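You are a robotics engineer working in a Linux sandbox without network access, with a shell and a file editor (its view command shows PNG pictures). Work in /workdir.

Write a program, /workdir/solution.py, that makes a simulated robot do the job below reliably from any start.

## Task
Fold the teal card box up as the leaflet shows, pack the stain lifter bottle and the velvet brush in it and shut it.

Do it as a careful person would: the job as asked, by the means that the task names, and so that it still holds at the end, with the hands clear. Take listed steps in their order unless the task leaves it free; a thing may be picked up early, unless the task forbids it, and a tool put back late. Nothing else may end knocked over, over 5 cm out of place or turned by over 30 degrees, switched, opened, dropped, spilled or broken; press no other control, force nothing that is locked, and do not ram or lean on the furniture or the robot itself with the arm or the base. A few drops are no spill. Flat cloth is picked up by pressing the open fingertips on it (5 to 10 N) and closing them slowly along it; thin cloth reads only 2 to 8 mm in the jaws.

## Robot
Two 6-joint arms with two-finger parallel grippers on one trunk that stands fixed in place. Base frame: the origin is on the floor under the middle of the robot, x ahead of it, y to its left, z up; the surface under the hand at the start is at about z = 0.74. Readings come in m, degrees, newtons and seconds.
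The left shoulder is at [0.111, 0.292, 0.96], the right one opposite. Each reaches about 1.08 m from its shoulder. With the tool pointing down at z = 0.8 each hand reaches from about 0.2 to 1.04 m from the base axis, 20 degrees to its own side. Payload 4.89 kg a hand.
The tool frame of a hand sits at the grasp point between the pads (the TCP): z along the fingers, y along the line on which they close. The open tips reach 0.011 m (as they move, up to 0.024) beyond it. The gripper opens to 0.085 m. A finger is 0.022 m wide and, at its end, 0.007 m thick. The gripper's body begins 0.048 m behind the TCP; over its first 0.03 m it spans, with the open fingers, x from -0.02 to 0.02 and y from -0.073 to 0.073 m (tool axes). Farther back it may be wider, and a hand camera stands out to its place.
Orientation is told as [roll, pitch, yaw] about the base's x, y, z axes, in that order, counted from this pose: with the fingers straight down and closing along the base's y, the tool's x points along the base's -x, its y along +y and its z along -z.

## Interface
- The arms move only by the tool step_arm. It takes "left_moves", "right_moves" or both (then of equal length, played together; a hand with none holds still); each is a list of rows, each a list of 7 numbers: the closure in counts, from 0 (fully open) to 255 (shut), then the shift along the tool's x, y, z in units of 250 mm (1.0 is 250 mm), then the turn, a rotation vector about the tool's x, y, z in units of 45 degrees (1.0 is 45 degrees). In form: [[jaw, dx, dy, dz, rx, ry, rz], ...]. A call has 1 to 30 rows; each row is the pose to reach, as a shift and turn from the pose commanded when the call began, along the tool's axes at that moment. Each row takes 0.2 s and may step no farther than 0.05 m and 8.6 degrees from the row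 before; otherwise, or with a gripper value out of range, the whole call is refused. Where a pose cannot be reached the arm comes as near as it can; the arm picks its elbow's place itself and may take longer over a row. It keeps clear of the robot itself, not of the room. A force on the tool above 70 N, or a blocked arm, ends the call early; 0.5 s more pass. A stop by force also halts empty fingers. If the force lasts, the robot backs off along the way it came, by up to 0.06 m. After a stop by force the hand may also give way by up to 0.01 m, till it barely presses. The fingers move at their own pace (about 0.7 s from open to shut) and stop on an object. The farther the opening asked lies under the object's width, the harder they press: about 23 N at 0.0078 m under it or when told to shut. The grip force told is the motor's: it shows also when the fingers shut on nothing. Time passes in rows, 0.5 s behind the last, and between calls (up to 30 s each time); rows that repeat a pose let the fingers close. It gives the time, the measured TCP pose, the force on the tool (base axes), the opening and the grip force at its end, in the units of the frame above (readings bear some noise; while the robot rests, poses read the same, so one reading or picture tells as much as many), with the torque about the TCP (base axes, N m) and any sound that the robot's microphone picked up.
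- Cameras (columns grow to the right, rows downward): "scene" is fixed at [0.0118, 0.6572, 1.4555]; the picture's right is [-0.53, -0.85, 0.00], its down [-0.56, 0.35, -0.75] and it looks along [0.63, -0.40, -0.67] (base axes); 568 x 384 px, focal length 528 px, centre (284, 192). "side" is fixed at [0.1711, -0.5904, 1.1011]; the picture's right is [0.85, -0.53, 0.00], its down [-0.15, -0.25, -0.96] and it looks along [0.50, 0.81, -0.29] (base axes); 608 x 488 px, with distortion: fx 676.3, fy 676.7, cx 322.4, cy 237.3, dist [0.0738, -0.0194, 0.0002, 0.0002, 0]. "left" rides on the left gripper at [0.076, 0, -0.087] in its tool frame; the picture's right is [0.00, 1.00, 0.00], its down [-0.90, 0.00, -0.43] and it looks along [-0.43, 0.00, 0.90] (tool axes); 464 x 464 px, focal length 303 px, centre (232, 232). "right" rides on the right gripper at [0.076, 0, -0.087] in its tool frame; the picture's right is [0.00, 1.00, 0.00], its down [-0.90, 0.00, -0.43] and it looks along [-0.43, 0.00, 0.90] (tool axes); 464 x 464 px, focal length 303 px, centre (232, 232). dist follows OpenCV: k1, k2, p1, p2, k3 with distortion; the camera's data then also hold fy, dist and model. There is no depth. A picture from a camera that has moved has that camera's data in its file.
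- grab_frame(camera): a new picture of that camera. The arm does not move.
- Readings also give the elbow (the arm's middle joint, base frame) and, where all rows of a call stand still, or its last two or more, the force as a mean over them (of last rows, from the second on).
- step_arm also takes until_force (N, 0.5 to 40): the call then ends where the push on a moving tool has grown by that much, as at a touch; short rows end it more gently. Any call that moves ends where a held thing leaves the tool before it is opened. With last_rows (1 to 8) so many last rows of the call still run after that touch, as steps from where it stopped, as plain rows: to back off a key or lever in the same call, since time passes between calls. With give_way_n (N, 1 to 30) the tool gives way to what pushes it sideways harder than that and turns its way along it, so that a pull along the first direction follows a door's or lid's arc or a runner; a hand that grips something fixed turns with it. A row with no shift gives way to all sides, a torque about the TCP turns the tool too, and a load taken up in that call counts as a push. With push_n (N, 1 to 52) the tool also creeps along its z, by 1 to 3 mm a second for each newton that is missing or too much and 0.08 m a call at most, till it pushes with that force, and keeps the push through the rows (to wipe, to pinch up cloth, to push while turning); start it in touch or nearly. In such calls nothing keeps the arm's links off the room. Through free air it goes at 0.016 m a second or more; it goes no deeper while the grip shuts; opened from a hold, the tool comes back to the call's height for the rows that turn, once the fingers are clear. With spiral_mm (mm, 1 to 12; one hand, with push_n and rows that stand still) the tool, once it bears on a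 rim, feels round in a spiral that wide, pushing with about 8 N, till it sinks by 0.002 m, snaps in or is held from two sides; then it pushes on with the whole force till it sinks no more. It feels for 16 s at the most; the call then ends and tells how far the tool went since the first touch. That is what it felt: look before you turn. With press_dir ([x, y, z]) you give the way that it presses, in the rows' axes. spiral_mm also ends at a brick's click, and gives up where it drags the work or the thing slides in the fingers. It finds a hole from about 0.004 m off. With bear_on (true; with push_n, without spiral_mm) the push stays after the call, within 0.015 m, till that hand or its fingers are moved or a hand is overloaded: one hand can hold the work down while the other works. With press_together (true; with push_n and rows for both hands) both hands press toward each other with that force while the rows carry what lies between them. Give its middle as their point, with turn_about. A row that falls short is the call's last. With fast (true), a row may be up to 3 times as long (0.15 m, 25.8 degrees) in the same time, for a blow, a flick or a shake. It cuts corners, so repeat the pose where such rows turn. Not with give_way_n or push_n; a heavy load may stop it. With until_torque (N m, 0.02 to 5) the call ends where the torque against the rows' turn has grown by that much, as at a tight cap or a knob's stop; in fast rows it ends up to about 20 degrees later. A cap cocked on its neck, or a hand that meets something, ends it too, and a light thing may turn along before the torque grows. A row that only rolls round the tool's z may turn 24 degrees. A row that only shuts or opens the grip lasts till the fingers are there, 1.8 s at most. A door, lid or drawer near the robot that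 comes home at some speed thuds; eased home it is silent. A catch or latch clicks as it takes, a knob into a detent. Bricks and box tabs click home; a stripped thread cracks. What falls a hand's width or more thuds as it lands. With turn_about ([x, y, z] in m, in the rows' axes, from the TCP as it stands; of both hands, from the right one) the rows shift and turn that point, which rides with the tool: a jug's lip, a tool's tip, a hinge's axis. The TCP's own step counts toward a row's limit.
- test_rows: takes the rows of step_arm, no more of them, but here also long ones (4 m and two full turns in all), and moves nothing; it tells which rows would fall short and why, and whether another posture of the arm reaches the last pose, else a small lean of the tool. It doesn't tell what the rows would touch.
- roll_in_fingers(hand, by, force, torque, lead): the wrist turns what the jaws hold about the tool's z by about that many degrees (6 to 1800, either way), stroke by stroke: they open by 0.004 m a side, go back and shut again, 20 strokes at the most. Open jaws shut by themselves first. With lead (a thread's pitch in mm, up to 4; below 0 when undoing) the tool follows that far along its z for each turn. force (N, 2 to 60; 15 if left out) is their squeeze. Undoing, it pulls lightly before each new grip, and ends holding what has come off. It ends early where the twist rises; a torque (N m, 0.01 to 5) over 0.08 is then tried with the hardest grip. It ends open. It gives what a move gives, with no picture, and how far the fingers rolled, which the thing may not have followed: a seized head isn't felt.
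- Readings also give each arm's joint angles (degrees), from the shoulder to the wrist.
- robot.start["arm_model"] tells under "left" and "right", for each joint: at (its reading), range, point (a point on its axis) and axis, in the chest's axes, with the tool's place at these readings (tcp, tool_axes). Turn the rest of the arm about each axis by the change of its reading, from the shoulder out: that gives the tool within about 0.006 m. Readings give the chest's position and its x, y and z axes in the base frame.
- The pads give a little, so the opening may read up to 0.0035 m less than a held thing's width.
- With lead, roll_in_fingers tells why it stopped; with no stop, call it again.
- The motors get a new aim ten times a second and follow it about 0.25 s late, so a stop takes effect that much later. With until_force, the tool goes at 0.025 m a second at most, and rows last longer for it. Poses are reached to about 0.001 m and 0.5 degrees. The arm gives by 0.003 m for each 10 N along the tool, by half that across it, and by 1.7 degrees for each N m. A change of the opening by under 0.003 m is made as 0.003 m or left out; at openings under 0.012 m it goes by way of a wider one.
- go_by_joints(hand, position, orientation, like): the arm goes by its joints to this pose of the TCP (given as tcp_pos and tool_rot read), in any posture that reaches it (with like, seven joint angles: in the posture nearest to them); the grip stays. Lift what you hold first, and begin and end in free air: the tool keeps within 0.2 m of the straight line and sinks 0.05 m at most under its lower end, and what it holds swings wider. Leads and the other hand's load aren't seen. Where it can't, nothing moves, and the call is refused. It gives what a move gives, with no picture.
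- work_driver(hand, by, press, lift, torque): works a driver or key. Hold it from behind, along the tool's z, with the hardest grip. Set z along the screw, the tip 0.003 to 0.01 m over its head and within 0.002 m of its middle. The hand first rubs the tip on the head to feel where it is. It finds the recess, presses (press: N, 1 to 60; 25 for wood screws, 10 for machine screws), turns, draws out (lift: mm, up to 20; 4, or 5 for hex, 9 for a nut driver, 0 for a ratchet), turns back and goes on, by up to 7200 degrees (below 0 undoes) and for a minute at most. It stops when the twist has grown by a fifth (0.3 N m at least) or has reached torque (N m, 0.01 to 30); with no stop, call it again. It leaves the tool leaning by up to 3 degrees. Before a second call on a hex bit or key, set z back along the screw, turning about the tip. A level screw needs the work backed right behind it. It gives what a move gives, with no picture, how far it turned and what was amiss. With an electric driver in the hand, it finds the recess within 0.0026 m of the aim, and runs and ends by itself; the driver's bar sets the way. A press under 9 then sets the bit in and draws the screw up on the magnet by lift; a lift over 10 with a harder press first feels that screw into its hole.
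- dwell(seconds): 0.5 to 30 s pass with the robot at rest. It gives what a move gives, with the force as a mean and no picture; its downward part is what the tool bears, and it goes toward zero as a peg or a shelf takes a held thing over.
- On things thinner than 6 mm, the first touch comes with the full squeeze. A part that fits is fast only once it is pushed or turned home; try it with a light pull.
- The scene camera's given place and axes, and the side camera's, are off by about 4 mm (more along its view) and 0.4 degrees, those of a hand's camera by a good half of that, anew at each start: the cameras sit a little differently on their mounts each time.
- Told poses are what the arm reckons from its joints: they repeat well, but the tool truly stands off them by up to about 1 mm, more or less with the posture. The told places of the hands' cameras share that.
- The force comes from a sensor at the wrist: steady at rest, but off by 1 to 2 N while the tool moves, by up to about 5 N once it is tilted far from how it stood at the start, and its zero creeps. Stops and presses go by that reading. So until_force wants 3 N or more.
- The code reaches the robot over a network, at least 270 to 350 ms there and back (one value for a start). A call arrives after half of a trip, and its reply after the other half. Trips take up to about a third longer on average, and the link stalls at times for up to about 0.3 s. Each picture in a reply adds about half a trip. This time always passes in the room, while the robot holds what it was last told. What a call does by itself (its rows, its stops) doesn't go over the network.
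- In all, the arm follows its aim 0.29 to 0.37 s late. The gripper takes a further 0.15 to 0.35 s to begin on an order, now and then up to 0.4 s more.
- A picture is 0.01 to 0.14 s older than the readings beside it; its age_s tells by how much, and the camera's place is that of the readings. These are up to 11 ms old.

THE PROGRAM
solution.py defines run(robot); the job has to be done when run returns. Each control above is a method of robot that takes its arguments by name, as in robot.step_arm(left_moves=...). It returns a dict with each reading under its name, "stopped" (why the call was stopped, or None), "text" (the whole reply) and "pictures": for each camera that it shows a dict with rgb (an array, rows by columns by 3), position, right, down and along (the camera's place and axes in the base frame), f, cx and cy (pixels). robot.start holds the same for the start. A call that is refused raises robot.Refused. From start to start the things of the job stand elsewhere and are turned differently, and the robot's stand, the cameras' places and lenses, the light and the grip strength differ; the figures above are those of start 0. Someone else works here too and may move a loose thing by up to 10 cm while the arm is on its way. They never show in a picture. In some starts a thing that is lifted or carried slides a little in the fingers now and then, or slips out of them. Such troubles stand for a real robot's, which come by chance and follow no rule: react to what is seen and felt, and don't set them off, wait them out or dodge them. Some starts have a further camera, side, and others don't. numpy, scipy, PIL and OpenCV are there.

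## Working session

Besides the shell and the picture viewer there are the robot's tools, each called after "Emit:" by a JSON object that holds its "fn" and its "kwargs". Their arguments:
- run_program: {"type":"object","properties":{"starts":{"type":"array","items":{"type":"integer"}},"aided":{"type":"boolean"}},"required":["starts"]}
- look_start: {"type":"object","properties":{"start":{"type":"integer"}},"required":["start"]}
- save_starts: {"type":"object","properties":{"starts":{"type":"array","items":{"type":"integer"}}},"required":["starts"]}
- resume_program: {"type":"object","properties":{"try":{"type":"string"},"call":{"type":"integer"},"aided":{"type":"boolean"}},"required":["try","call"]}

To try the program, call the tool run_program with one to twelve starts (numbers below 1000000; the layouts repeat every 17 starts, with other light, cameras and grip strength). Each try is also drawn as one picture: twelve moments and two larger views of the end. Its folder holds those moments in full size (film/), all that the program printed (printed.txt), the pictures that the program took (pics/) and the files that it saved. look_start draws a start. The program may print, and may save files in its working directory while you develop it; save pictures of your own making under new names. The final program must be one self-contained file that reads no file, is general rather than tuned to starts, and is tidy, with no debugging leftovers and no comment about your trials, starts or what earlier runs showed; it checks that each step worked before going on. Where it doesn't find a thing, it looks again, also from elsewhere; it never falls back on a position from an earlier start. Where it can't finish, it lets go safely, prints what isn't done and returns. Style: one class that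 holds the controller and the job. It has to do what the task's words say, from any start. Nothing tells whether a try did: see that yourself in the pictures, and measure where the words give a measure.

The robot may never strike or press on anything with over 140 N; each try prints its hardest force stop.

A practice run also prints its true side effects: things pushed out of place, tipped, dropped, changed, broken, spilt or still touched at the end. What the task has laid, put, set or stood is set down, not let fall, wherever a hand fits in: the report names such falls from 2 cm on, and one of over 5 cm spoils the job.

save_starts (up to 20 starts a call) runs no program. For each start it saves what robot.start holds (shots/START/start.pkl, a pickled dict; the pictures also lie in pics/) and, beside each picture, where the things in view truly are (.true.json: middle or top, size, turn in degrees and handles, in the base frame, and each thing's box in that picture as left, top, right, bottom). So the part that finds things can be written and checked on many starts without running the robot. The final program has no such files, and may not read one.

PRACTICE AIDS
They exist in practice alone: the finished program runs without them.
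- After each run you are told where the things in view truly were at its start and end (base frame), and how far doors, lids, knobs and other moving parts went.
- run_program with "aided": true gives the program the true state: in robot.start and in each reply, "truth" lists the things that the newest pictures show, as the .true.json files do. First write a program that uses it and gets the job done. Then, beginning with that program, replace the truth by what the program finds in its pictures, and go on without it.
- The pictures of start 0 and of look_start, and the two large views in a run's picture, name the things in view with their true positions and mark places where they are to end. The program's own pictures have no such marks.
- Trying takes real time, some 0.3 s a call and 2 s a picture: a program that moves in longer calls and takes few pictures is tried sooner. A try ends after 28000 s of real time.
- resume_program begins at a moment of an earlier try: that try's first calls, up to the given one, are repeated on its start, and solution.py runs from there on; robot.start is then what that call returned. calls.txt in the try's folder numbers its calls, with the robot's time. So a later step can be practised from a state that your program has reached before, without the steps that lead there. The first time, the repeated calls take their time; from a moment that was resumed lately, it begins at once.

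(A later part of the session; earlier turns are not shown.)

View /workdir/dev/m_scene.png

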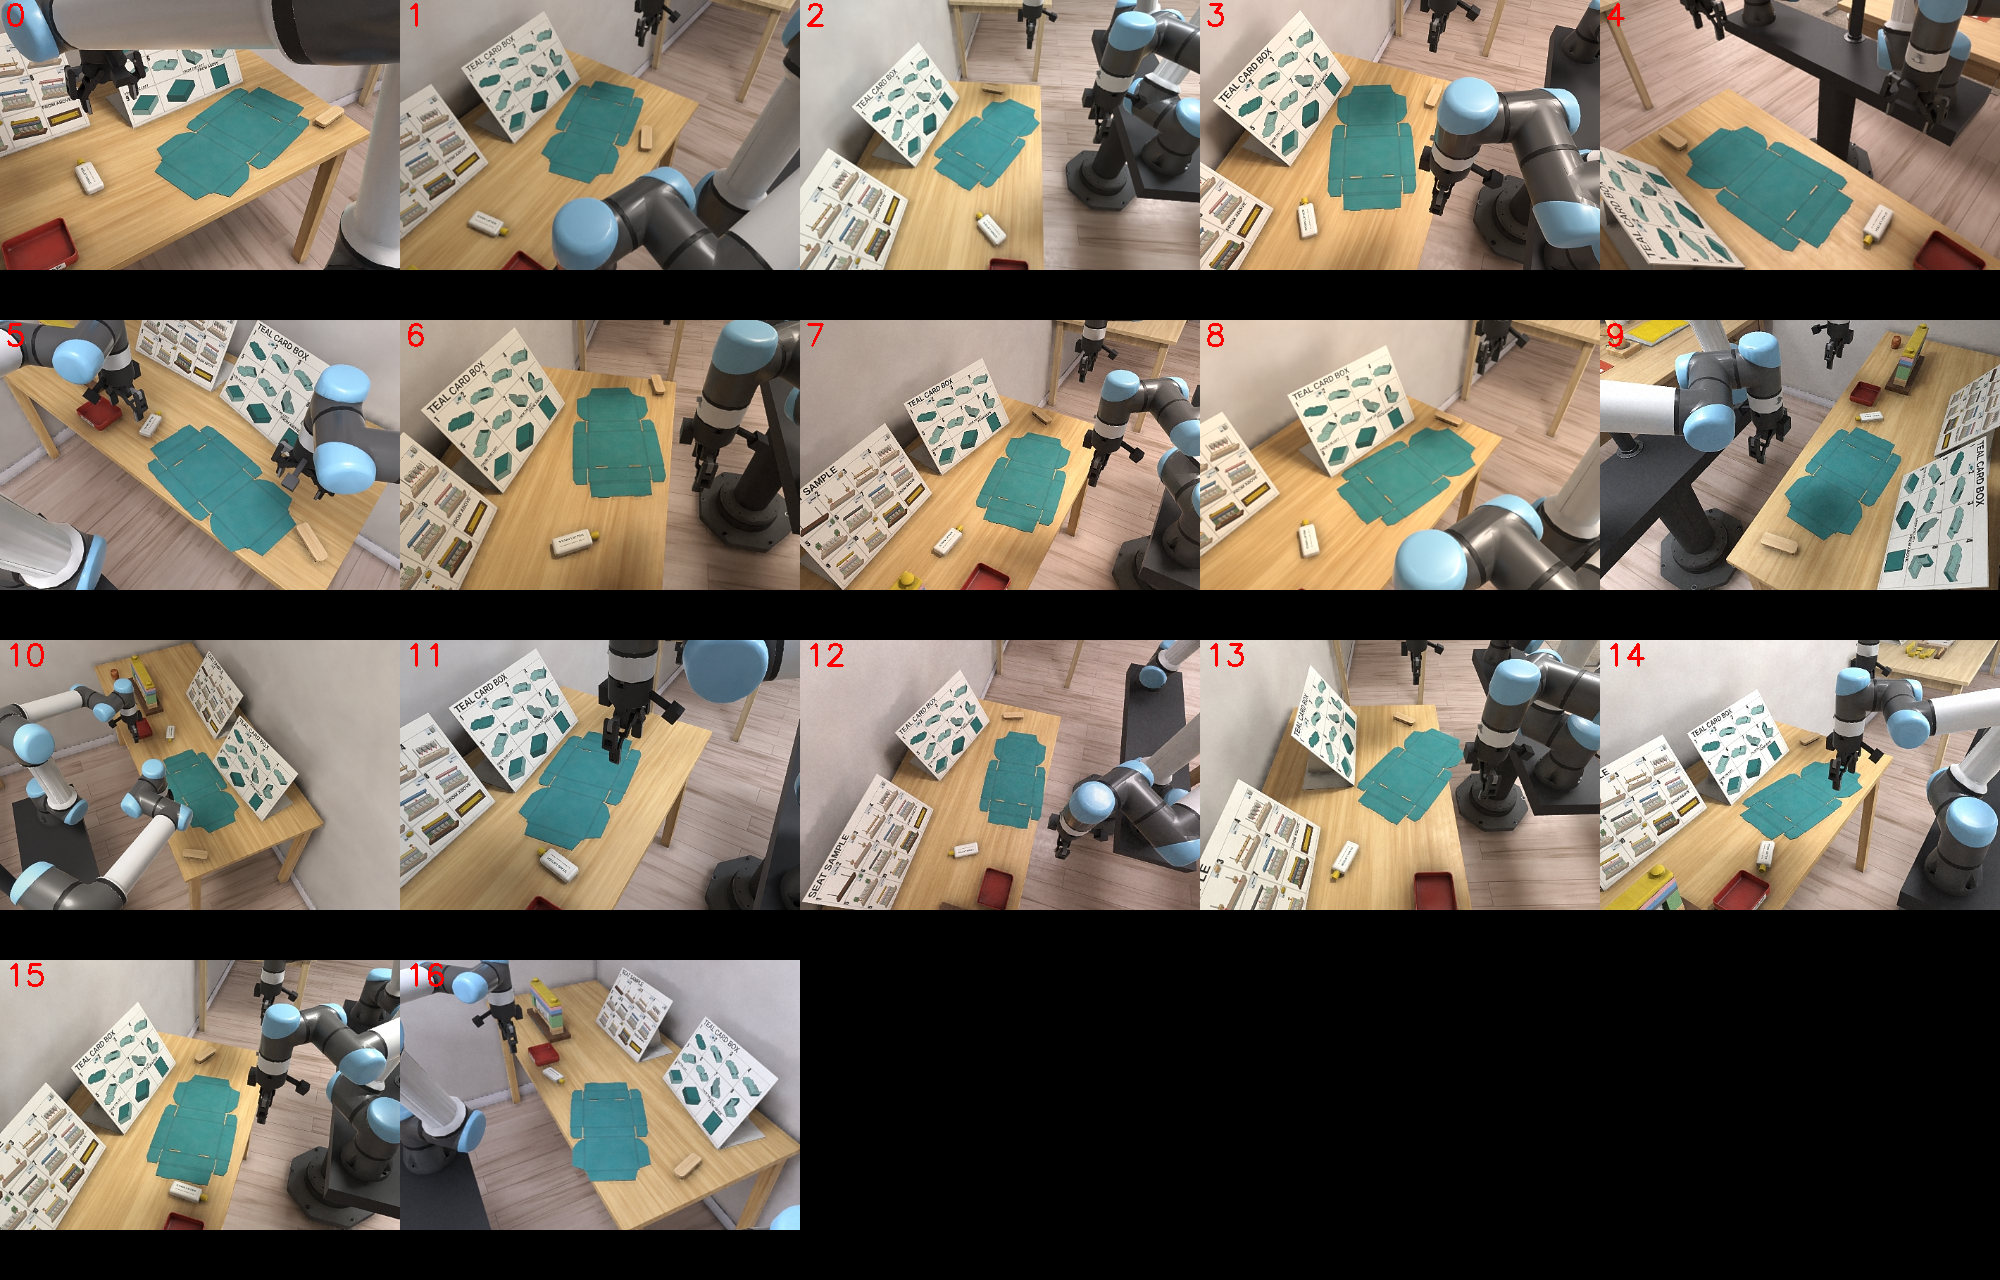

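View /workdir/dev/m_side.png

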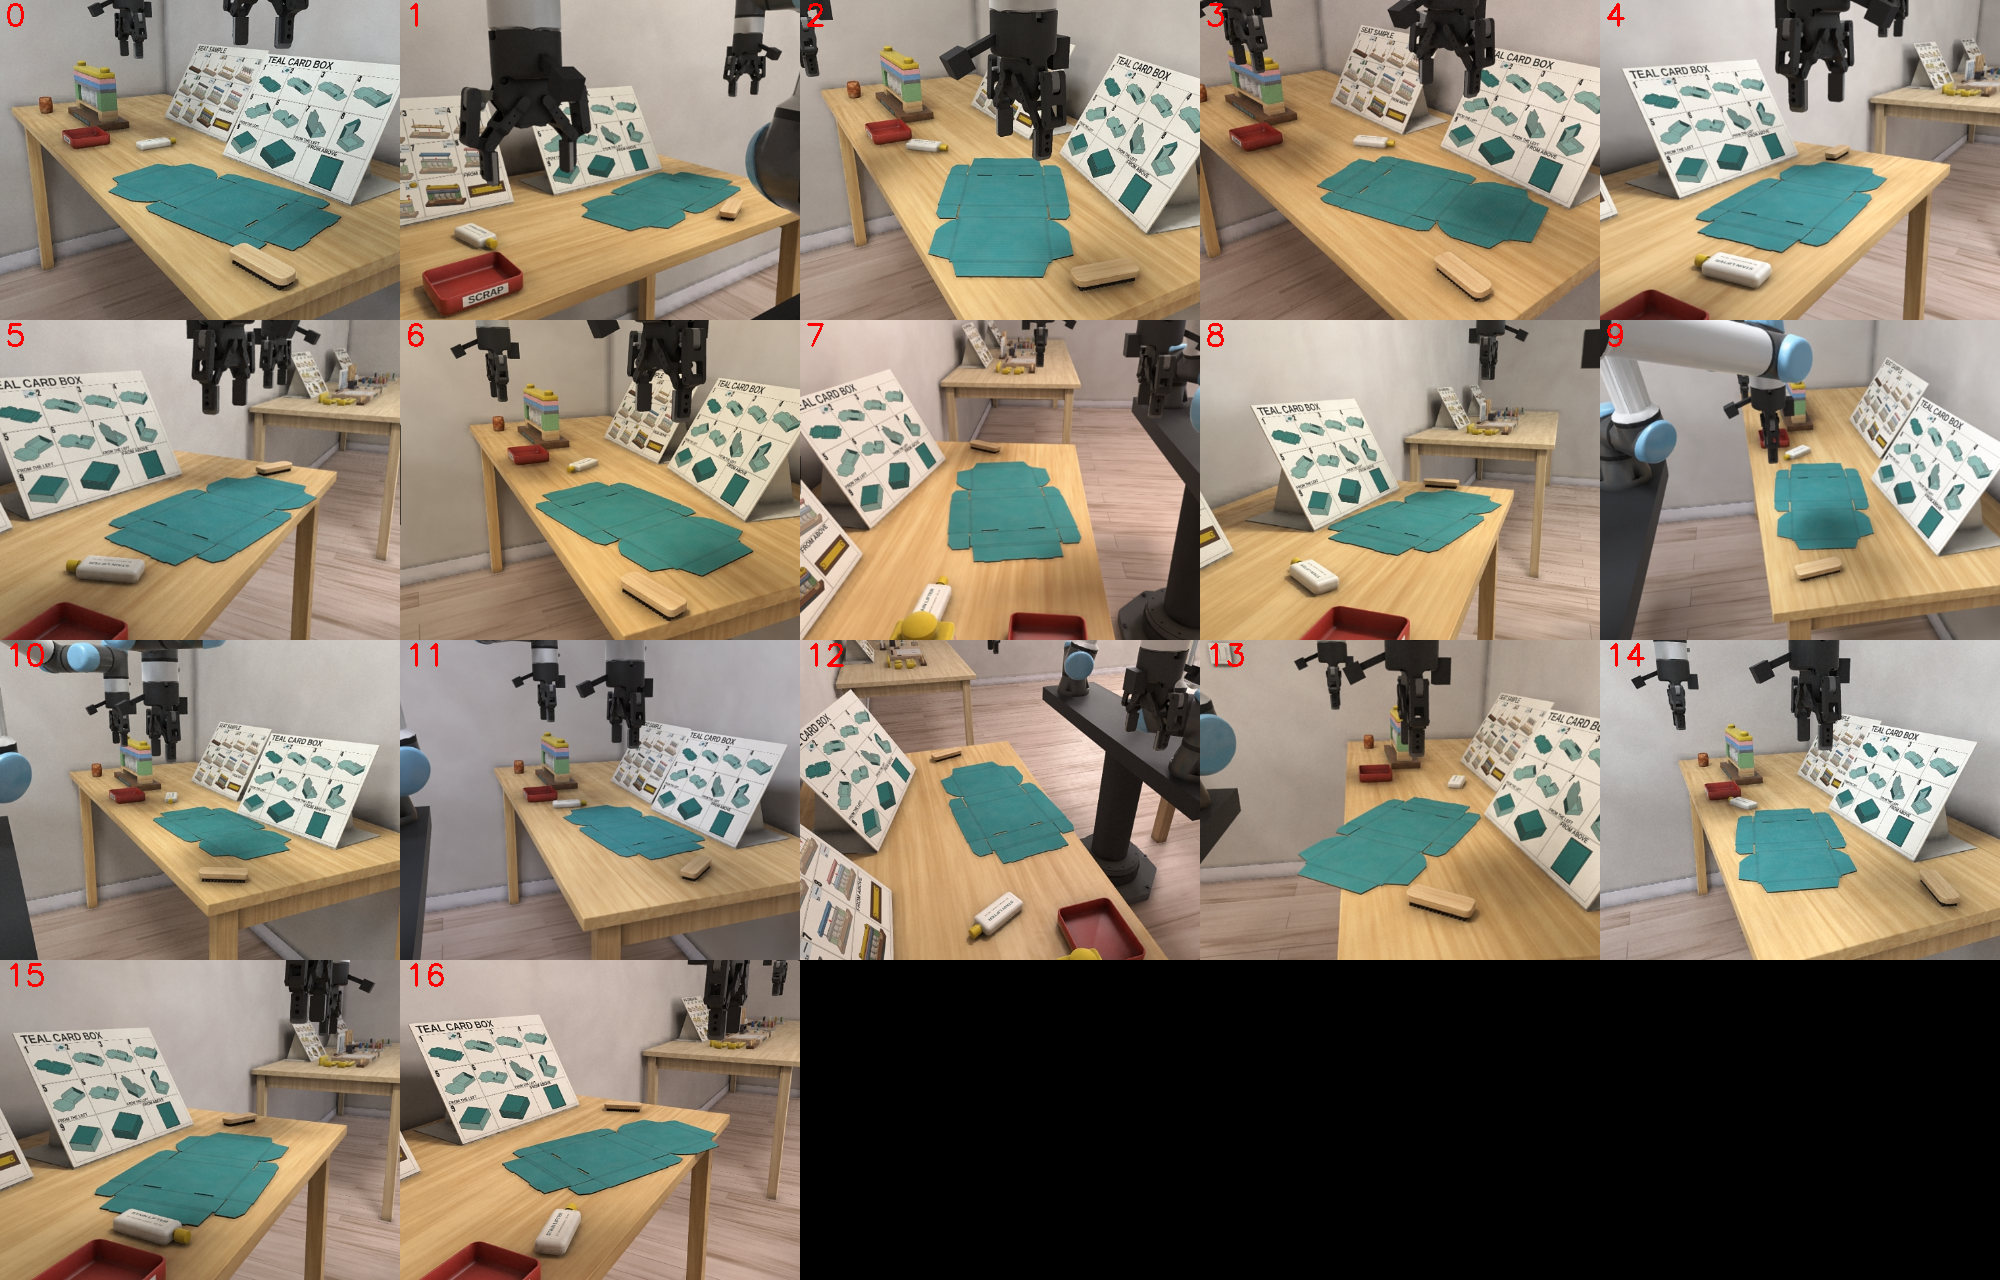

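```bash
cd /workdir; cat > dev/geom.py <<'E'
import json,glob,numpy as np,collections
D=collections.defaultdict(list)
for i in range(17):
    T={}
    for f in glob.glob(f'shots/{i}/pics/*.true.json'):
        for t in json.load(open(f))['things']: T[t['name']]=t
    b=T['teal card box']; c=np.array(b['centre']); a=np.radians(b['yaw'])
    R=np.array([[np.cos(a),-np.sin(a),0],[np.sin(a),np.cos(a),0],[0,0,1]])
    for n,t in T.items():
        if n.startswith('teal card box '):
            if 'moves' in t:
                h=t.get('handles',[c])[0]
                D[n].append(np.r_[R.T@(t['centre']-c),R.T@(t['pivot']-c),R.T@t['axis']/1000,R.T@(h-c),np.array(t['shut_open'])/1000]*1000)
            else: D[n].append(R.T@(t['top']-c)*1000)
np.set_printoptions(precision=1,suppress=True,linewidth=200)
for n,v in sorted(D.items()): print(n.ljust(32),len(v),np.mean(v,0))
E
python3 dev/geom.py; python3 -c "
import pickle,cv2
s=pickle.load(open('shots/5/start.pkl','rb'))
im=s['pictures']['side']['rgb'][:,:,::-1]
cv2.imwrite('dev/a.png',cv2.resize(im,None,fx=2.5,fy=2.5,interpolation=cv2.INTER_CUBIC))
"
```

```text
teal card box back wall          14 [ -0.1 103.1   0.   -0.1  79.    0.    1.   -0.    0.    0.    0.    0.   90.    0. ]
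teal card box front wall         15 [   0.  -103.4    0.    -0.1  -79.2    0.    -1.    -0.     0.     0.     0.     0.    90.     0. ]
teal card box inner wall         13 [   0.1 -157.7    0.     0.2 -133.9    0.    -1.     0.     0.     0.2 -173.2    0.    90.     0. ]
teal card box inside             17 [-0.   1.6  2. ]
teal card box left back ear      7 [-115.4  102.6    0.  -116.2   75.5    0.     1.    -0.     0.  -105.8  122.8    0.    90.     0. ]
teal card box left front ear     7 [-115.2 -105.1    0.  -116.   -75.8    0.    -1.     0.     0.  -105.8 -127.6    0.    90.     0. ]
teal card box left lid wing      11 [-105.7  204.2    0.   -87.3  201.     0.     0.     1.     0.  -119.4  215.     0.    90.     0. ]
teal card box left side          4 [-115.2   -0.2    0.   -91.3   -0.2    0.     0.     1.     0.     0.     0.     0.    90.     0. ]
teal card box lid                14 [ -0.2 201.1   0.   -0.2 126.9   0.    1.   -0.    0.    0.    0.    0.   90.    0. ]
teal card box lid flap           14 [ -0.5 294.5   0.   -0.2 275.1   0.    1.   -0.    0.   -0.4 307.1   0.   90.    0. ]
teal card box right back ear     14 [115.2 102.8   0.  115.9  75.7   0.    1.    0.    0.  111.  123.2   0.   90.    0. ]
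teal card box right front ear    14 [ 115.6 -104.8    0.   116.2  -75.6    0.    -1.    -0.     0.   111.4 -127.7    0.    90.     0. ]
teal card box right lid wing     15 [105.1 204.3   0.   86.7 201.2   0.    0.   -1.    0.  118.6 215.5   0.   90.    0. ]
teal card box right side         14 [115.6  -0.    0.   91.5  -0.1   0.    0.   -1.    0.    0.    0.    0.   90.    0. ]
teal card box wall top           13 [   0.1 -130.6    0.     0.  -127.3    0.    -1.     0.     0.     0.     0.     0.    90.     0. ]
```

View /workdir/dev/a.png

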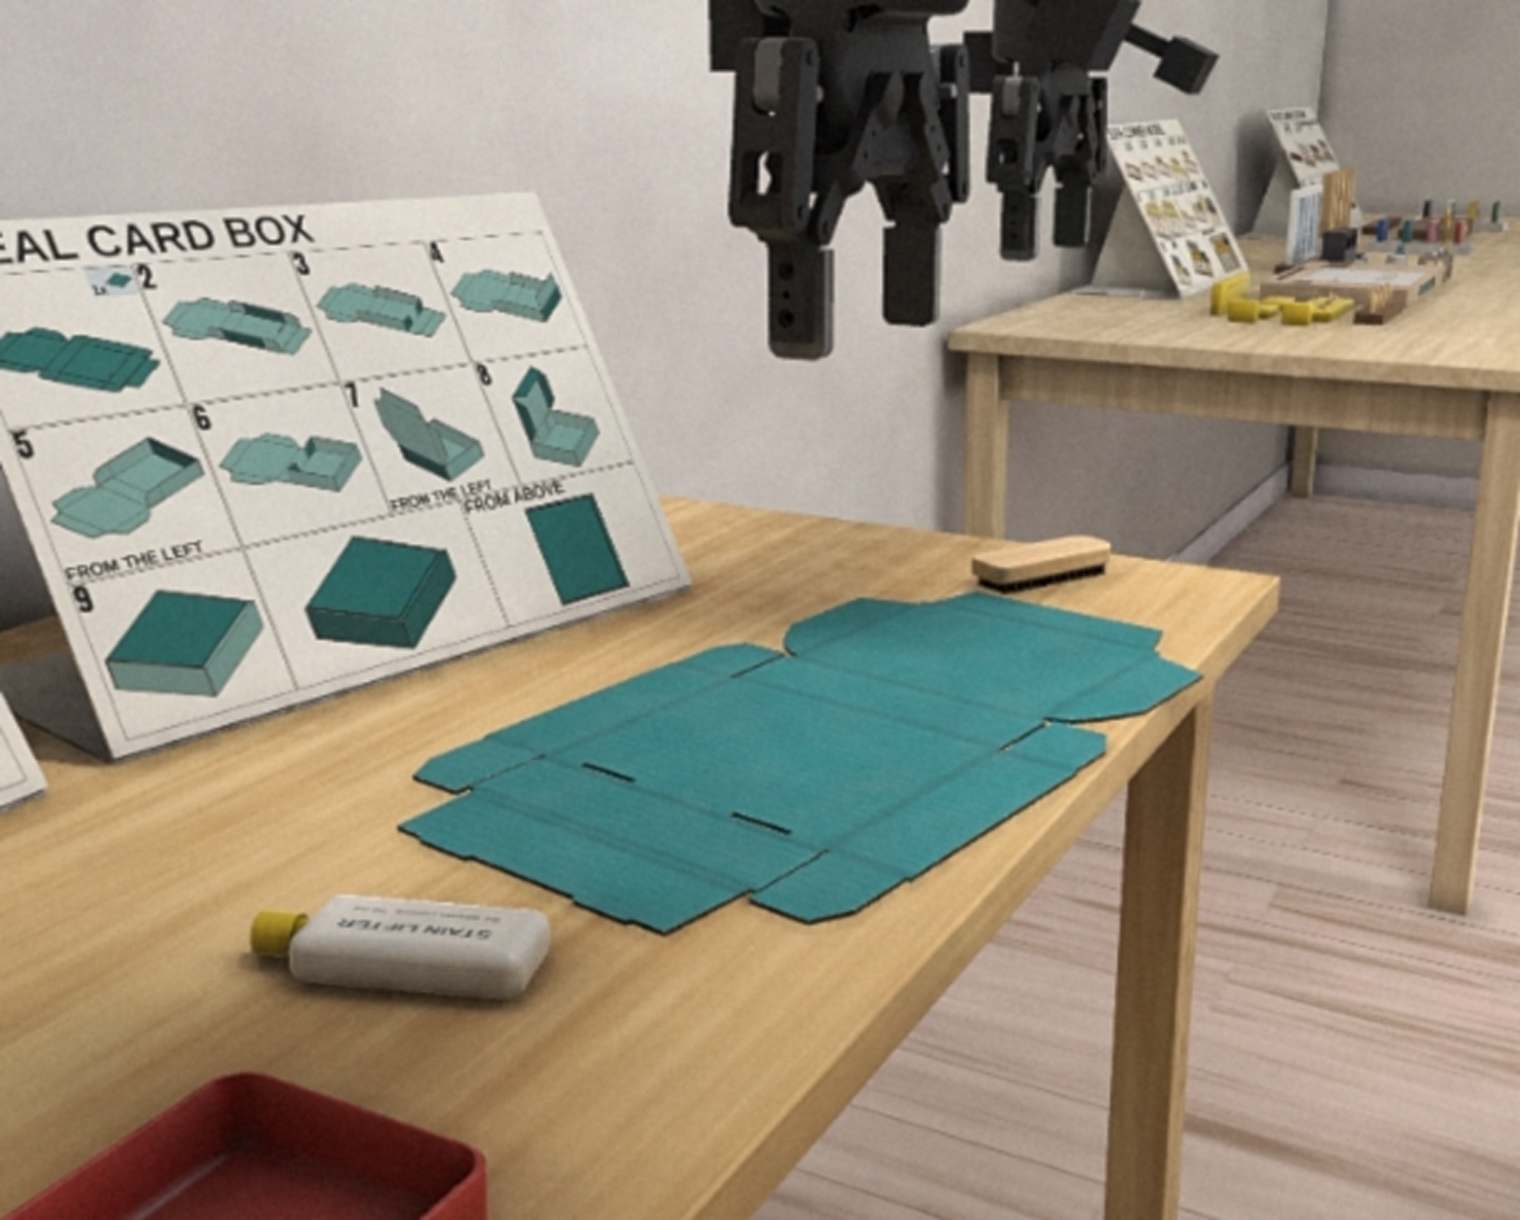

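```bash
cd /workdir; cat > dev/lib.py <<'E'
import numpy as np, cv2, pickle
from scipy.spatial.transform import Rotation as Rot, Slerp
np.set_printoptions(precision=4,suppress=True,linewidth=200)
R0=np.diag([-1.,1.,-1.])
def rpy(r,p,y): return Rot.from_euler('xyz',[r,p,y],degrees=True).as_matrix()@R0
def rot(axis,deg): 
    a=np.array(axis,float); return Rot.from_rotvec(a/np.linalg.norm(a)*np.radians(deg)).as_matrix()
class Ctl:
    def __init__(s,robot):
        s.r=robot; s.last=robot.start; s.jaw={'left':0,'right':0}
        s.cmd={h:s.meas(h) for h in('left','right')}
        s.n=0
    def meas(s,h): return np.array(s.last[h+'_tcp_pos'],float),rpy(*s.last[h+'_tool_rot'])
    def rows(s,h,poses):
        p0,R0_=s.cmd[h]; out=[]
        for p,R,j in poses:
            out.append([float(j)]+list(R0_.T@(p-p0)/0.25)+list(np.degrees(Rot.from_matrix(R0_.T@R).as_rotvec())/45))
        return [[float(v) for v in r] for r in out]
    def play(s,tr,**kw):
        n=max(len(v) for v in tr.values())
        tr={h:v+[v[-1]]*(n-len(v)) for h,v in tr.items()}
        for k in range(0,n,30):
            a={h+'_moves':s.rows(h,v[k:k+30]) for h,v in tr.items()}
            s.last=s.r.step_arm(**a,**kw)
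            for h,v in tr.items():
                p,R,j=v[k:k+30][-1]; s.cmd[h]=(p,R); s.jaw[h]=j
            if s.last['stopped']:
                print('stopped',s.last['stopped'])
                for h in tr: s.cmd[h]=s.meas(h)
                break
        return s.last
    def line(s,h,p,R=None,j=None,v=0.04,w=8,start=None,n=1):
        p0,Ra=s.cmd[h] if start is None else start[:2]
        R=Ra if R is None else R; p=np.array(p,float); j=(s.jaw[h] if start is None else start[2]) if j is None else j
        rv=Rot.from_matrix(Ra.T@R).as_rotvec()
        n=int(max(n,np.ceil(np.linalg.norm(p-p0)/v),np.ceil(np.degrees(np.linalg.norm(rv))/w)))
        return [(p0+(p-p0)*t,Ra@Rot.from_rotvec(rv*t).as_matrix(),j) for t in np.arange(1,n+1)/n]
    def go(s,h,p,R=None,j=None,v=0.04,w=8,n=1,**kw): return s.play({h:s.line(h,p,R,j,v,w,n=n)},**kw)
    def snap(s,cam,name):
        r=s.r.grab_frame(camera=cam); pic=r['pictures'][cam]
        cv2.imwrite(name+'.png',pic['rgb'][:,:,::-1]); pickle.dump(r,open(name+'.pkl','wb')); return r
E
cat > dev/e1.py <<'E'
def run(robot):
    c=Ctl(robot)
    print([x for x in dir(robot) if not x.startswith('_')])
    T={t['name']:t for t in robot.start['truth']}
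    print(T.keys())
    r=c.go('left',[0.5,0.7,1.05]); print(r['text']); print(r.keys(), r['pictures'].keys())
    for i,(y,z) in enumerate([(0.05,1.0),(0.2,1.0),(0.12,0.92)]):
        r=c.go('right',[0.72,y,z],rpy(0,-40,0)); c.snap('right',f'leaf{i}')
    for i,(x,y) in enumerate([(0.63,0.05),(0.63,0.2),(0.63,0.35),(0.63,0.45)]):
        r=c.go('right',[x-0.03,y,0.88],rpy(0,25,0)); c.snap('right',f'top{i}')
    print(r['text'])
    c.snap('scene','scene'); c.snap('side','side')
    r=robot.test_rows(right_moves=[[0,0,0,0.1,0,0,0],[0,3,0,0.1,0,0,0]]); print(r)
E
cat dev/lib.py dev/e1.py > solution.py
```

```text
(no output)
```

Emit:
{"fn": "run_program", "kwargs": {"starts": [4], "aided": true}}

```text
start 4: the program ran to its end; ended at 19 s after 18 calls; force stops 0; side effects: none; picture: runs/002_start4/film.png
truly, at the start (base frame, m): teal card box middle [0.632, 0.276, 0.741], turned -175.0 degrees; stain lifter bottle middle [0.557, 0.537, 0.75], turned 8.0 degrees; teal card box inside top [0.632, 0.274, 0.743], turned -175.0 degrees; velvet brush middle [0.729, -0.105, 0.751], turned 94.0 degrees; teal card box right front ear middle [0.507, 0.369, 0.741], turned to -0.0 degrees (shut 90.0, open 0.0); teal card box inner wall middle [0.617, 0.433, 0.741], turned to 0.0 degrees (shut 90.0, open 0.0); teal card box wall top middle [0.62, 0.406, 0.741], turned to -0.0 degrees (shut 90.0, open 0.0); teal card box front wall middle [0.622, 0.379, 0.741], turned to -0.0 degrees (shut 90.0, open 0.0); teal card box lid flap middle [0.66, -0.018, 0.741], turned to 0.0 degrees (shut 90.0, open 0.0); scrap tray middle [0.535, 0.715, 0.755], turned -90.0 degrees; teal card box right lid wing middle [0.546, 0.063, 0.741], turned to 0.0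 degrees (shut 90.0, open 0.0); teal card box right side middle [0.517, 0.265, 0.741], turned to 0.0 degrees (shut 90.0, open 0.0); teal card box lid middle [0.651, 0.075, 0.741], turned to 0.0 degrees (shut 90.0, open 0.0); teal card box right back ear middle [0.527, 0.163, 0.741], turned to 0.0 degrees (shut 90.0, open 0.0); teal card box back wall middle [0.642, 0.173, 0.741], turned to -0.0 degrees (shut 90.0, open 0.0); teal card box left lid wing middle [0.756, 0.082, 0.741], turned to 0.0 degrees (shut 90.0, open 0.0)
truly, at the end (base frame, m): teal card box middle [0.632, 0.276, 0.741], turned -175.0 degrees; stain lifter bottle middle [0.557, 0.537, 0.75], turned 8.0 degrees; teal card box inside top [0.632, 0.274, 0.743], turned -175.0 degrees; velvet brush middle [0.729, -0.105, 0.751], turned 94.0 degrees; teal card box back wall middle [0.642, 0.173, 0.741], turned to -0.0 degrees (shut 90.0, open 0.0); teal card box right back ear middle [0.527, 0.163, 0.741], turned to 0.0 degrees (shut 90.0, open 0.0); teal card box right side middle [0.517, 0.265, 0.741], turned to 0.0 degrees (shut 90.0, open 0.0); teal card box lid middle [0.651, 0.075, 0.741], turned to 0.0 degrees (shut 90.0, open 0.0); teal card box front wall middle [0.622, 0.379, 0.741], turned to -0.0 degrees (shut 90.0, open 0.0); teal card box left back ear middle [0.757, 0.184, 0.741], turned to 0.0 degrees (shut 90.0, open 0.0); teal card box right lid wing middle [0.546, 0.063, 0.741], turned to 0.0 degrees (shut 90.0, open 0.0); teal card box left side middle [0.747, 0.287, 0.741], turned to 0.0 degrees (shut 90.0, open 0.0); teal card box right front ear middle [0.507, 0.369, 0.741], turned to -0.0 degrees (shut 90.0, open 0.0); teal card box wall top middle [0.62, 0.406, 0.741], turned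 to -0.0 degrees (shut 90.0, open 0.0); teal card box left lid wing middle [0.756, 0.082, 0.741], turned to 0.0 degrees (shut 90.0, open 0.0); teal card box inner wall middle [0.617, 0.433, 0.741], turned to 0.0 degrees (shut 90.0, open 0.0)
truly, parts that move: teal card box right front ear turns from 90 (shut) to 0 (open) degrees: -0 at the start, -0 to -0 on the way, -0 at the end; teal card box inner wall turns from 90 (shut) to 0 (open) degrees: 0 at the start, 0 to 0 on the way, 0 at the end; teal card box wall top turns from 90 (shut) to 0 (open) degrees: -0 at the start, -0 to -0 on the way, -0 at the end; teal card box front wall turns from 90 (shut) to 0 (open) degrees: -0 at the start, -0 to -0 on the way, -0 at the end; teal card box lid flap turns from 90 (shut) to 0 (open) degrees: 0 at the start, 0 to 0 on the way, 0 at the end; teal card box right lid wing turns from 90 (shut) to 0 (open) degrees: 0 at the start, 0 to 0 on the way, 0 at the end; teal card box right side turns from 90 (shut) to 0 (open) degrees: 0 at the start, 0 to 0 on the way, 0 at the end; teal card box lid turns from 90 (shut) to 0 (open) degrees: 0 at the start, 0 to 0 on the way, 0 at the end
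foot_top_z': [0.74, 0.762]}, {'name': 'teal card box back wall', 'centre': [0.642, 0.173, 0.741], 'moves': 'turns', 'axis': [-1.0, -0.09, 0.0], 'pivot': [0.64, 0.197, 0.741], 'now': -0.0, 'shut_open': [90.0, 0.0]}, {'name': 'teal card box right back ear', 'centre': [0.527, 0.163, 0.741], 'handles': [[0.533, 0.143, 0.741]], 'moves': 'turns', 'axis': [-1.0, -0.09, 0.0], 'pivot': [0.523, 0.19, 0.741], 'now': 0.0, 'shut_open': [90.0, 0.0]}, {'name': 'teal card box right side', 'centre': [0.517, 0.265, 0.741], 'moves': 'turns', 'axis': [-0.09, 1.0, 0.0], 'pivot': [0.541, 0.267, 0.741], 'now': 0.0, 'shut_open': [90.0, 0.0]}, {'name': 'teal card box lid', 'centre': [0.651, 0.075, 0.741], 'moves': 'turns', 'axis': [-1.0, -0.09, 0.0], 'pivot': [0.644, 0.149, 0.741], 'now': 0.0, 'shut_open': [90.0, 0.0]}, {'name': 'teal card box front wall', 'centre': [0.622, 0.379, 0.741], 'moves': 'turns', 'axis': [1.0, 0.09, 0.0], 'pivot': [0.625, 0.355, 0.741], 'now': -0.0, 'shut_open': [90.0, 0.0]}, {'name': 'teal card box left back ear', 'centre': [0.757, 0.184, 0.741], 'handles': [[0.749, 0.163, 0.741]], 'moves': 'turns', 'axis': [-1.0, -0.09, 0.0], 'pivot': [0.755, 0.211, 0.741], 'now': 0.0, 'shut_open': [90.0, 0.0]}, {'name': 'teal card box right lid wing', 'centre': [0.546, 0.063, 0.741], 'handles': [[0.534, 0.05, 0.741]], 'moves': 'turns', 'axis': [-0.09, 1.0, 0.0], 'pivot': [0.564, 0.067, 0.741], 'now': 0.0, 'shut_open': [90.0, 0.0]}, {'name': 'teal card box left side', 'centre': [0.747, 0.287, 0.741], 'moves': 'turns', 'axis': [0.09, -1.0, 0.0], 'pivot': [0.723, 0.284, 0.741], 'now': 0.0, 'shut_open': [90.0, 0.0]}, {'name': 'teal card box right front ear', 'centre': [0.507, 0.369, 0.741], 'handles': [[0.509, 0.393, 0.741]], 'moves': 'turns', 'axis': [1.0, 0.09, 0.0], 'pivot': [0.509,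 0.34, 0.741], 'now': -0.0, 'shut_open': [90.0, 0.0]}, {'name': 'teal card box wall top', 'centre': [0.62, 0.406, 0.741], 'moves': 'turns', 'axis': [1.0, 0.09, 0.0], 'pivot': [0.62, 0.402, 0.741], 'now': -0.0, 'shut_open': [90.0, 0.0]}, {'name': 'teal card box left lid wing', 'centre': [0.756, 0.082, 0.741], 'handles': [[0.771, 0.073, 0.741]], 'moves': 'turns', 'axis': [0.09, -1.0, 0.0], 'pivot': [0.738, 0.084, 0.741], 'now': 0.0, 'shut_open': [90.0, 0.0]}, {'name': 'teal card box inner wall', 'centre': [0.617, 0.433, 0.741], 'handles': [[0.616, 0.448, 0.741]], 'moves': 'turns', 'axis': [1.0, 0.09, 0.0], 'pivot': [0.619, 0.409, 0.741], 'now': 0.0, 'shut_open': [90.0, 0.0]}], 'pictures': {}}
```

```bash
cd /workdir; ls -R runs/002_start4; cut -c1-600 runs/002_start4/printed.txt; cat runs/002_start4/calls.txt; python3 -c "
import cv2,numpy as np
d='runs/002_start4/'
import glob
f=lambda n:cv2.imread(glob.glob(d+'**/'+n+'.png',recursive=True)[0])
cv2.imwrite('dev/a.png',cv2.resize(np.hstack([f('leaf%d'%i) for i in range(3)]),None,fx=1.4,fy=1.4,interpolation=cv2.INTER_CUBIC))
cv2.imwrite('dev/b.png',np.hstack([f('top%d'%i) for i in range(4)]))
"
```

```text
runs/002_start4:
calls.txt
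film
film.png
leaf0.pkl
leaf0.png
leaf1.pkl
leaf1.png
leaf2.pkl
leaf2.png
pics
printed.txt
scene.pkl
scene.png
side.pkl
side.png
solution.py
top0.pkl
top0.png
top1.pkl
top1.png
top2.pkl
top2.png
top3.pkl
top3.png

runs/002_start4/film:
00_0s.png
01_0s.png
02_6s.png
03_6s.png
04_12s.png
05_12s.png
06_17s.png
07_17s.png
08_18s.png
09_18s.png
10_19s.png
11_19s.png

runs/002_start4/pics:
000_left.json
000_left.png
000_right.json
000_right.png
000_scene.json
000_scene.png
000_side.json
000_side.png
003_right.json
003_right.png
006_right.json
006_right.png
008_right.json
008_right.png
011_right.json
011_right.png
013_right.json
013_right.png
015_right.json
015_right.png
018_right.json
018_right.png
019_scene.json
019_scene.png
020_side.json
020_side.png
['Refused', 'start']
dict_keys(['teal card box', 'stain lifter bottle', 'teal card box inside', 'velvet brush', 'teal card box right front ear', 'teal card box inner wall', 'teal card box wall top', 'teal card box front wall', 'teal card box lid flap', 'scrap tray', 'teal card box right lid wing', 'teal card box right side', 'teal card box lid', 'teal card box right back ear', 'teal card box back wall', 'teal card box left lid wing'])
time_s: 2.0
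left_tcp_pos: [0.5, 0.7003, 1.0501]
left_tool_rot: [-0.4, -0.1, 0.3]
left_force: [0.1, -0.6, -0.2]
left_torque: [0.08, 0.0, -0.02]
left_finger_gap: 0.0851
left_gripper_force: 0.1
left_joint angles: [-47.5, 3.2, 0.0, 100.3, 103.3, 89.6, -47.2]
left_elbow: [0.081, 0.4329, 1.3841]
right_tcp_pos: [0.5592, -0.0422, 1.0807]
right_tool_rot: [0.0, -0.1, -0.1]
right_force: [-0.4, -0.1, 0.4]
right_torque: [0.0, -0.06, 0.0]
right_finger_gap: 0.0851
right_gripper_force: 0.2
right_joint angles: [24.8, 16.7, 0.0, 79.9, 96.6, 90.0, 24.8]
right_elbow: [0.1679, -0.3629, 1.3671]
left joints allow a turn about the tool's z of: [120.0, -220.0]
chest position: [0.0001, -0.0001, 0.9601]
chest axes: [[1.0, 0.0, 0.0001], [0.0, 1.0, 0.0001], [-0.0001, -0.0001, 1.0]]
dict_keys(['stopped', 'text', 'time_s', 'left_tcp_pos', 'left_tool_rot', 'left_force', 'left_torque', 'left_finger_gap', 'left_gripper_force', 'left_joint angles', 'left_elbow', 'right_tcp_pos', 'right_tool_rot', 'right_force', 'right_torque', 'right_finger_gap', 'right_gripper_force', 'right_joint angles', 'right_elbow', "left joints allow a turn about the tool's z of", 'chest position', 'chest axes', 'truth', 'pictures']) dict_keys([])
time_s: 17.2
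left_tcp_pos: [0.5, 0.7002, 1.0498]
left_tool_rot: [-0.3, -0.1, 0.3]
left_force: [-0.2, -0.3, -0.2]
left_torque: [0.06, 0.0, -0.01]
left_finger_gap: 0.0851
left_gripper_force: 0.0
left_joint angles: [-47.5, 3.2, 0.0, 100.5, 103.5, 89.7, -47.2]
left_elbow: [0.0809, 0.433, 1.3841]
right_tcp_pos: [0.5971, 0.2189, 0.8798]
right_tool_rot: [0.4, 24.7, 0.0]
right_force: [-2.0, -0.9, 0.2]
right_torque: [0.06, -0.28, -0.01]
right_finger_gap: 0.0851
right_gripper_force: 0.1
right_joint angles: [36.4, 76.7, 0.0, 2.0, 58.6, 75.3, 33.8]
right_elbow: [0.389, -0.169, 1.0579]
right hand out of reach, approached as far as the arm can: row 1 (row 1: joint 3 at its end (1 is at the shoulder); short by 0.031 m and 0.0 degrees)
right joints allow a turn about the tool's z of: [140.0, -200.0]
chest position: [0.0001, 0.0, 0.9601]
chest axes: [[1.0, 0.0, 0.0], [0.0, 1.0, 0.0], [0.0, 0.0, 1.0]]
{'stopped': None, 'text': 'right hand would fall short: row 2 (row 2: the arm would meet the other arm; short by 0.37 m and 0.0 degrees; another posture of the arm reaches the last pose)', 'right hand would fall short': 'row 2 (row 2: the arm would meet the other arm; short by 0.37 m and 0.0 degrees; another posture of the arm reaches the last pose)', 'truth': [{'name': 'teal card box', 'centre': [0.632, 0.276, 0.741], 'size': [0.183, 0.158, 0.003], 'yaw': -175.0, 'tilt': 0, 'foot_top_z': [0.74, 0.743]}, {'name': 'stain lifter bottle', 'centre': [0.557, 0.537, 0.75], 'size': [0.117, 0.044, 0.0
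1 2.0 s step_arm
2 4.2 s step_arm
3 4.6 s grab_frame
4 6.5 s step_arm
5 6.8 s grab_frame
6 8.5 s step_arm
7 8.8 s grab_frame
8 11.7 s step_arm
9 12.0 s grab_frame
10 13.8 s step_arm
11 14.2 s grab_frame
12 15.6 s step_arm
13 16.0 s grab_frame
14 17.2 s step_arm
15 17.6 s grab_frame
16 18.0 s grab_frame
17 18.5 s grab_frame
18 19.0 s test_rows
```

View /workdir/dev/a.png

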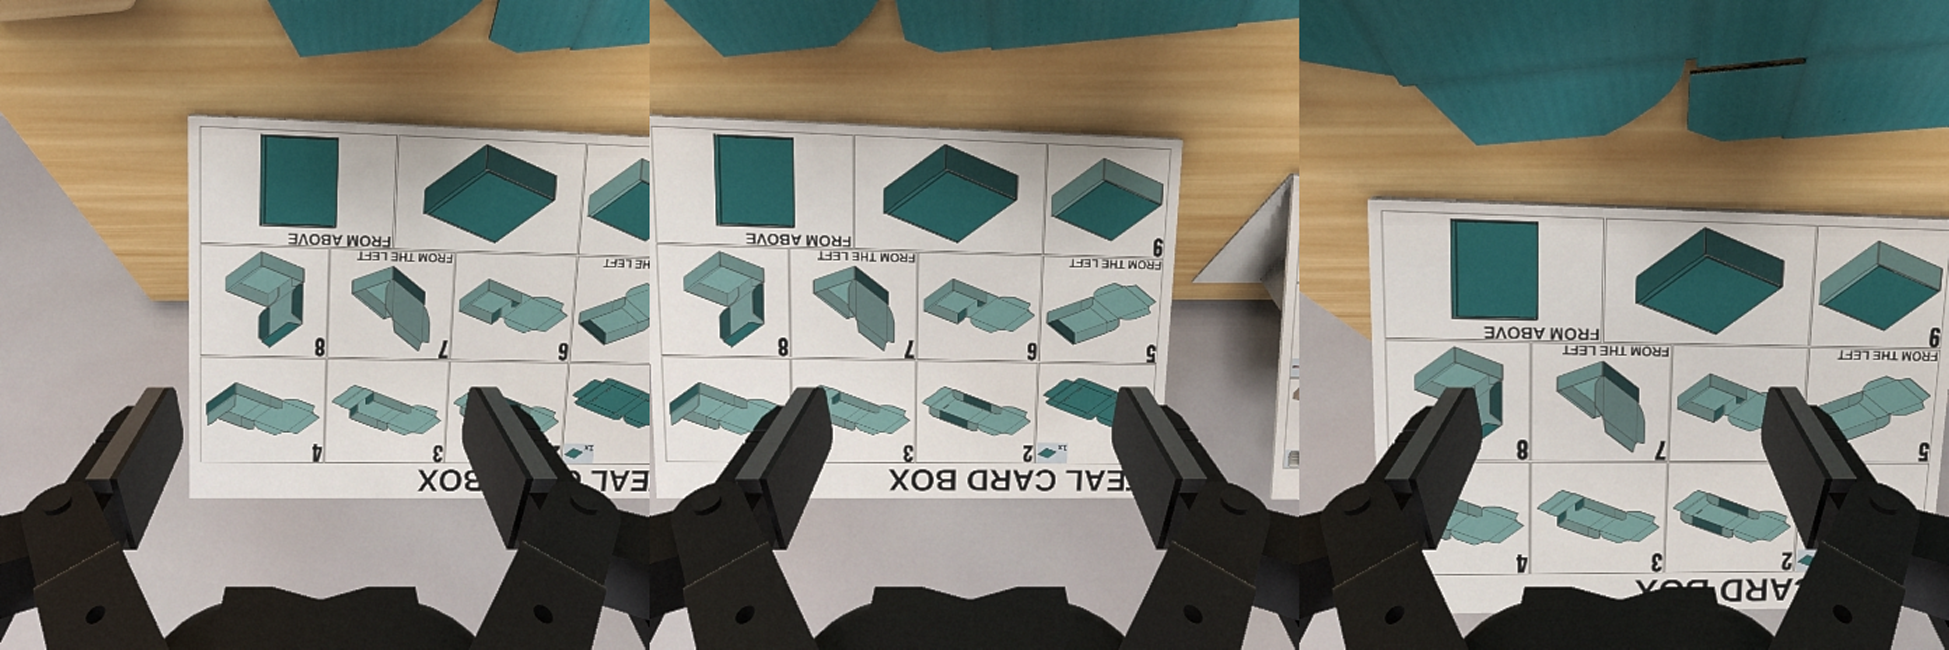

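View /workdir/dev/b.png

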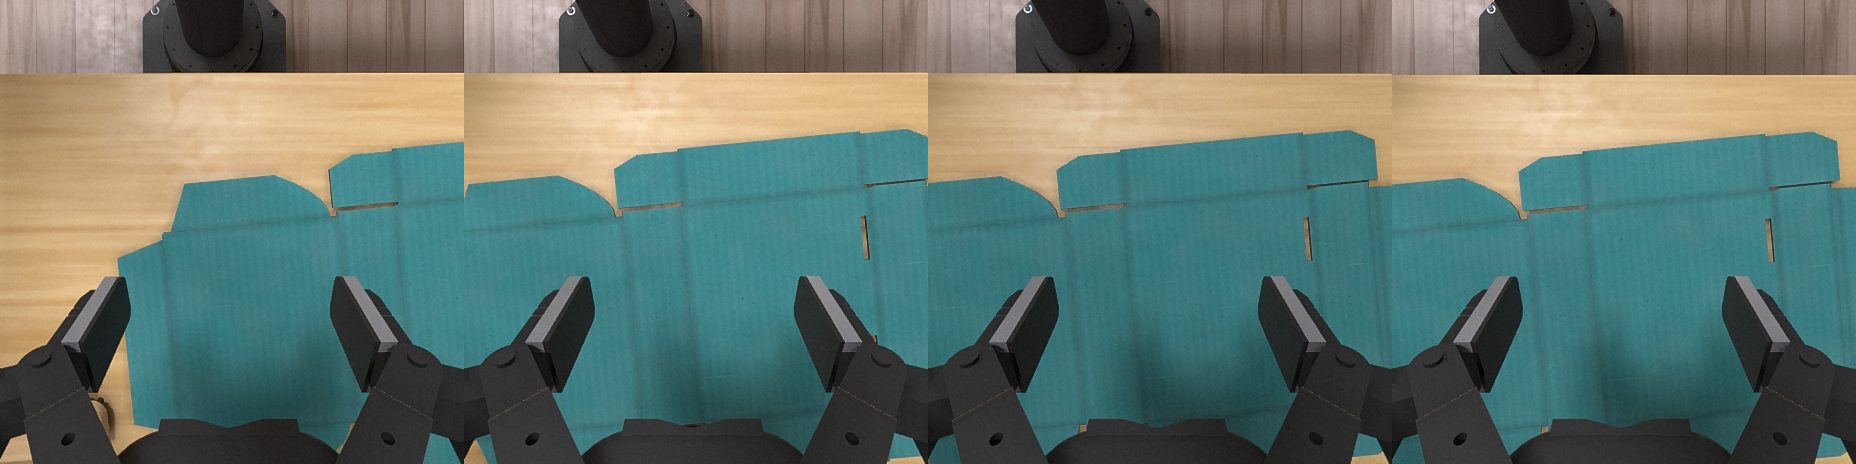

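```bash
cd /workdir; python3 -c "
import cv2,numpy as np
d='runs/002_start4/'
a=cv2.imread(d+'leaf1.png')[::-1,::-1]
b=cv2.imread(d+'leaf2.png')[::-1,::-1]
A=cv2.resize(a[100:390,80:464],None,fx=4,fy=4,interpolation=cv2.INTER_LANCZOS4)
B=cv2.resize(b[30:330,0:420],None,fx=4,fy=4,interpolation=cv2.INTER_LANCZOS4)
cv2.imwrite('dev/a.png',A);cv2.imwrite('dev/b.png',B)
"
```

```text
(no output)
```

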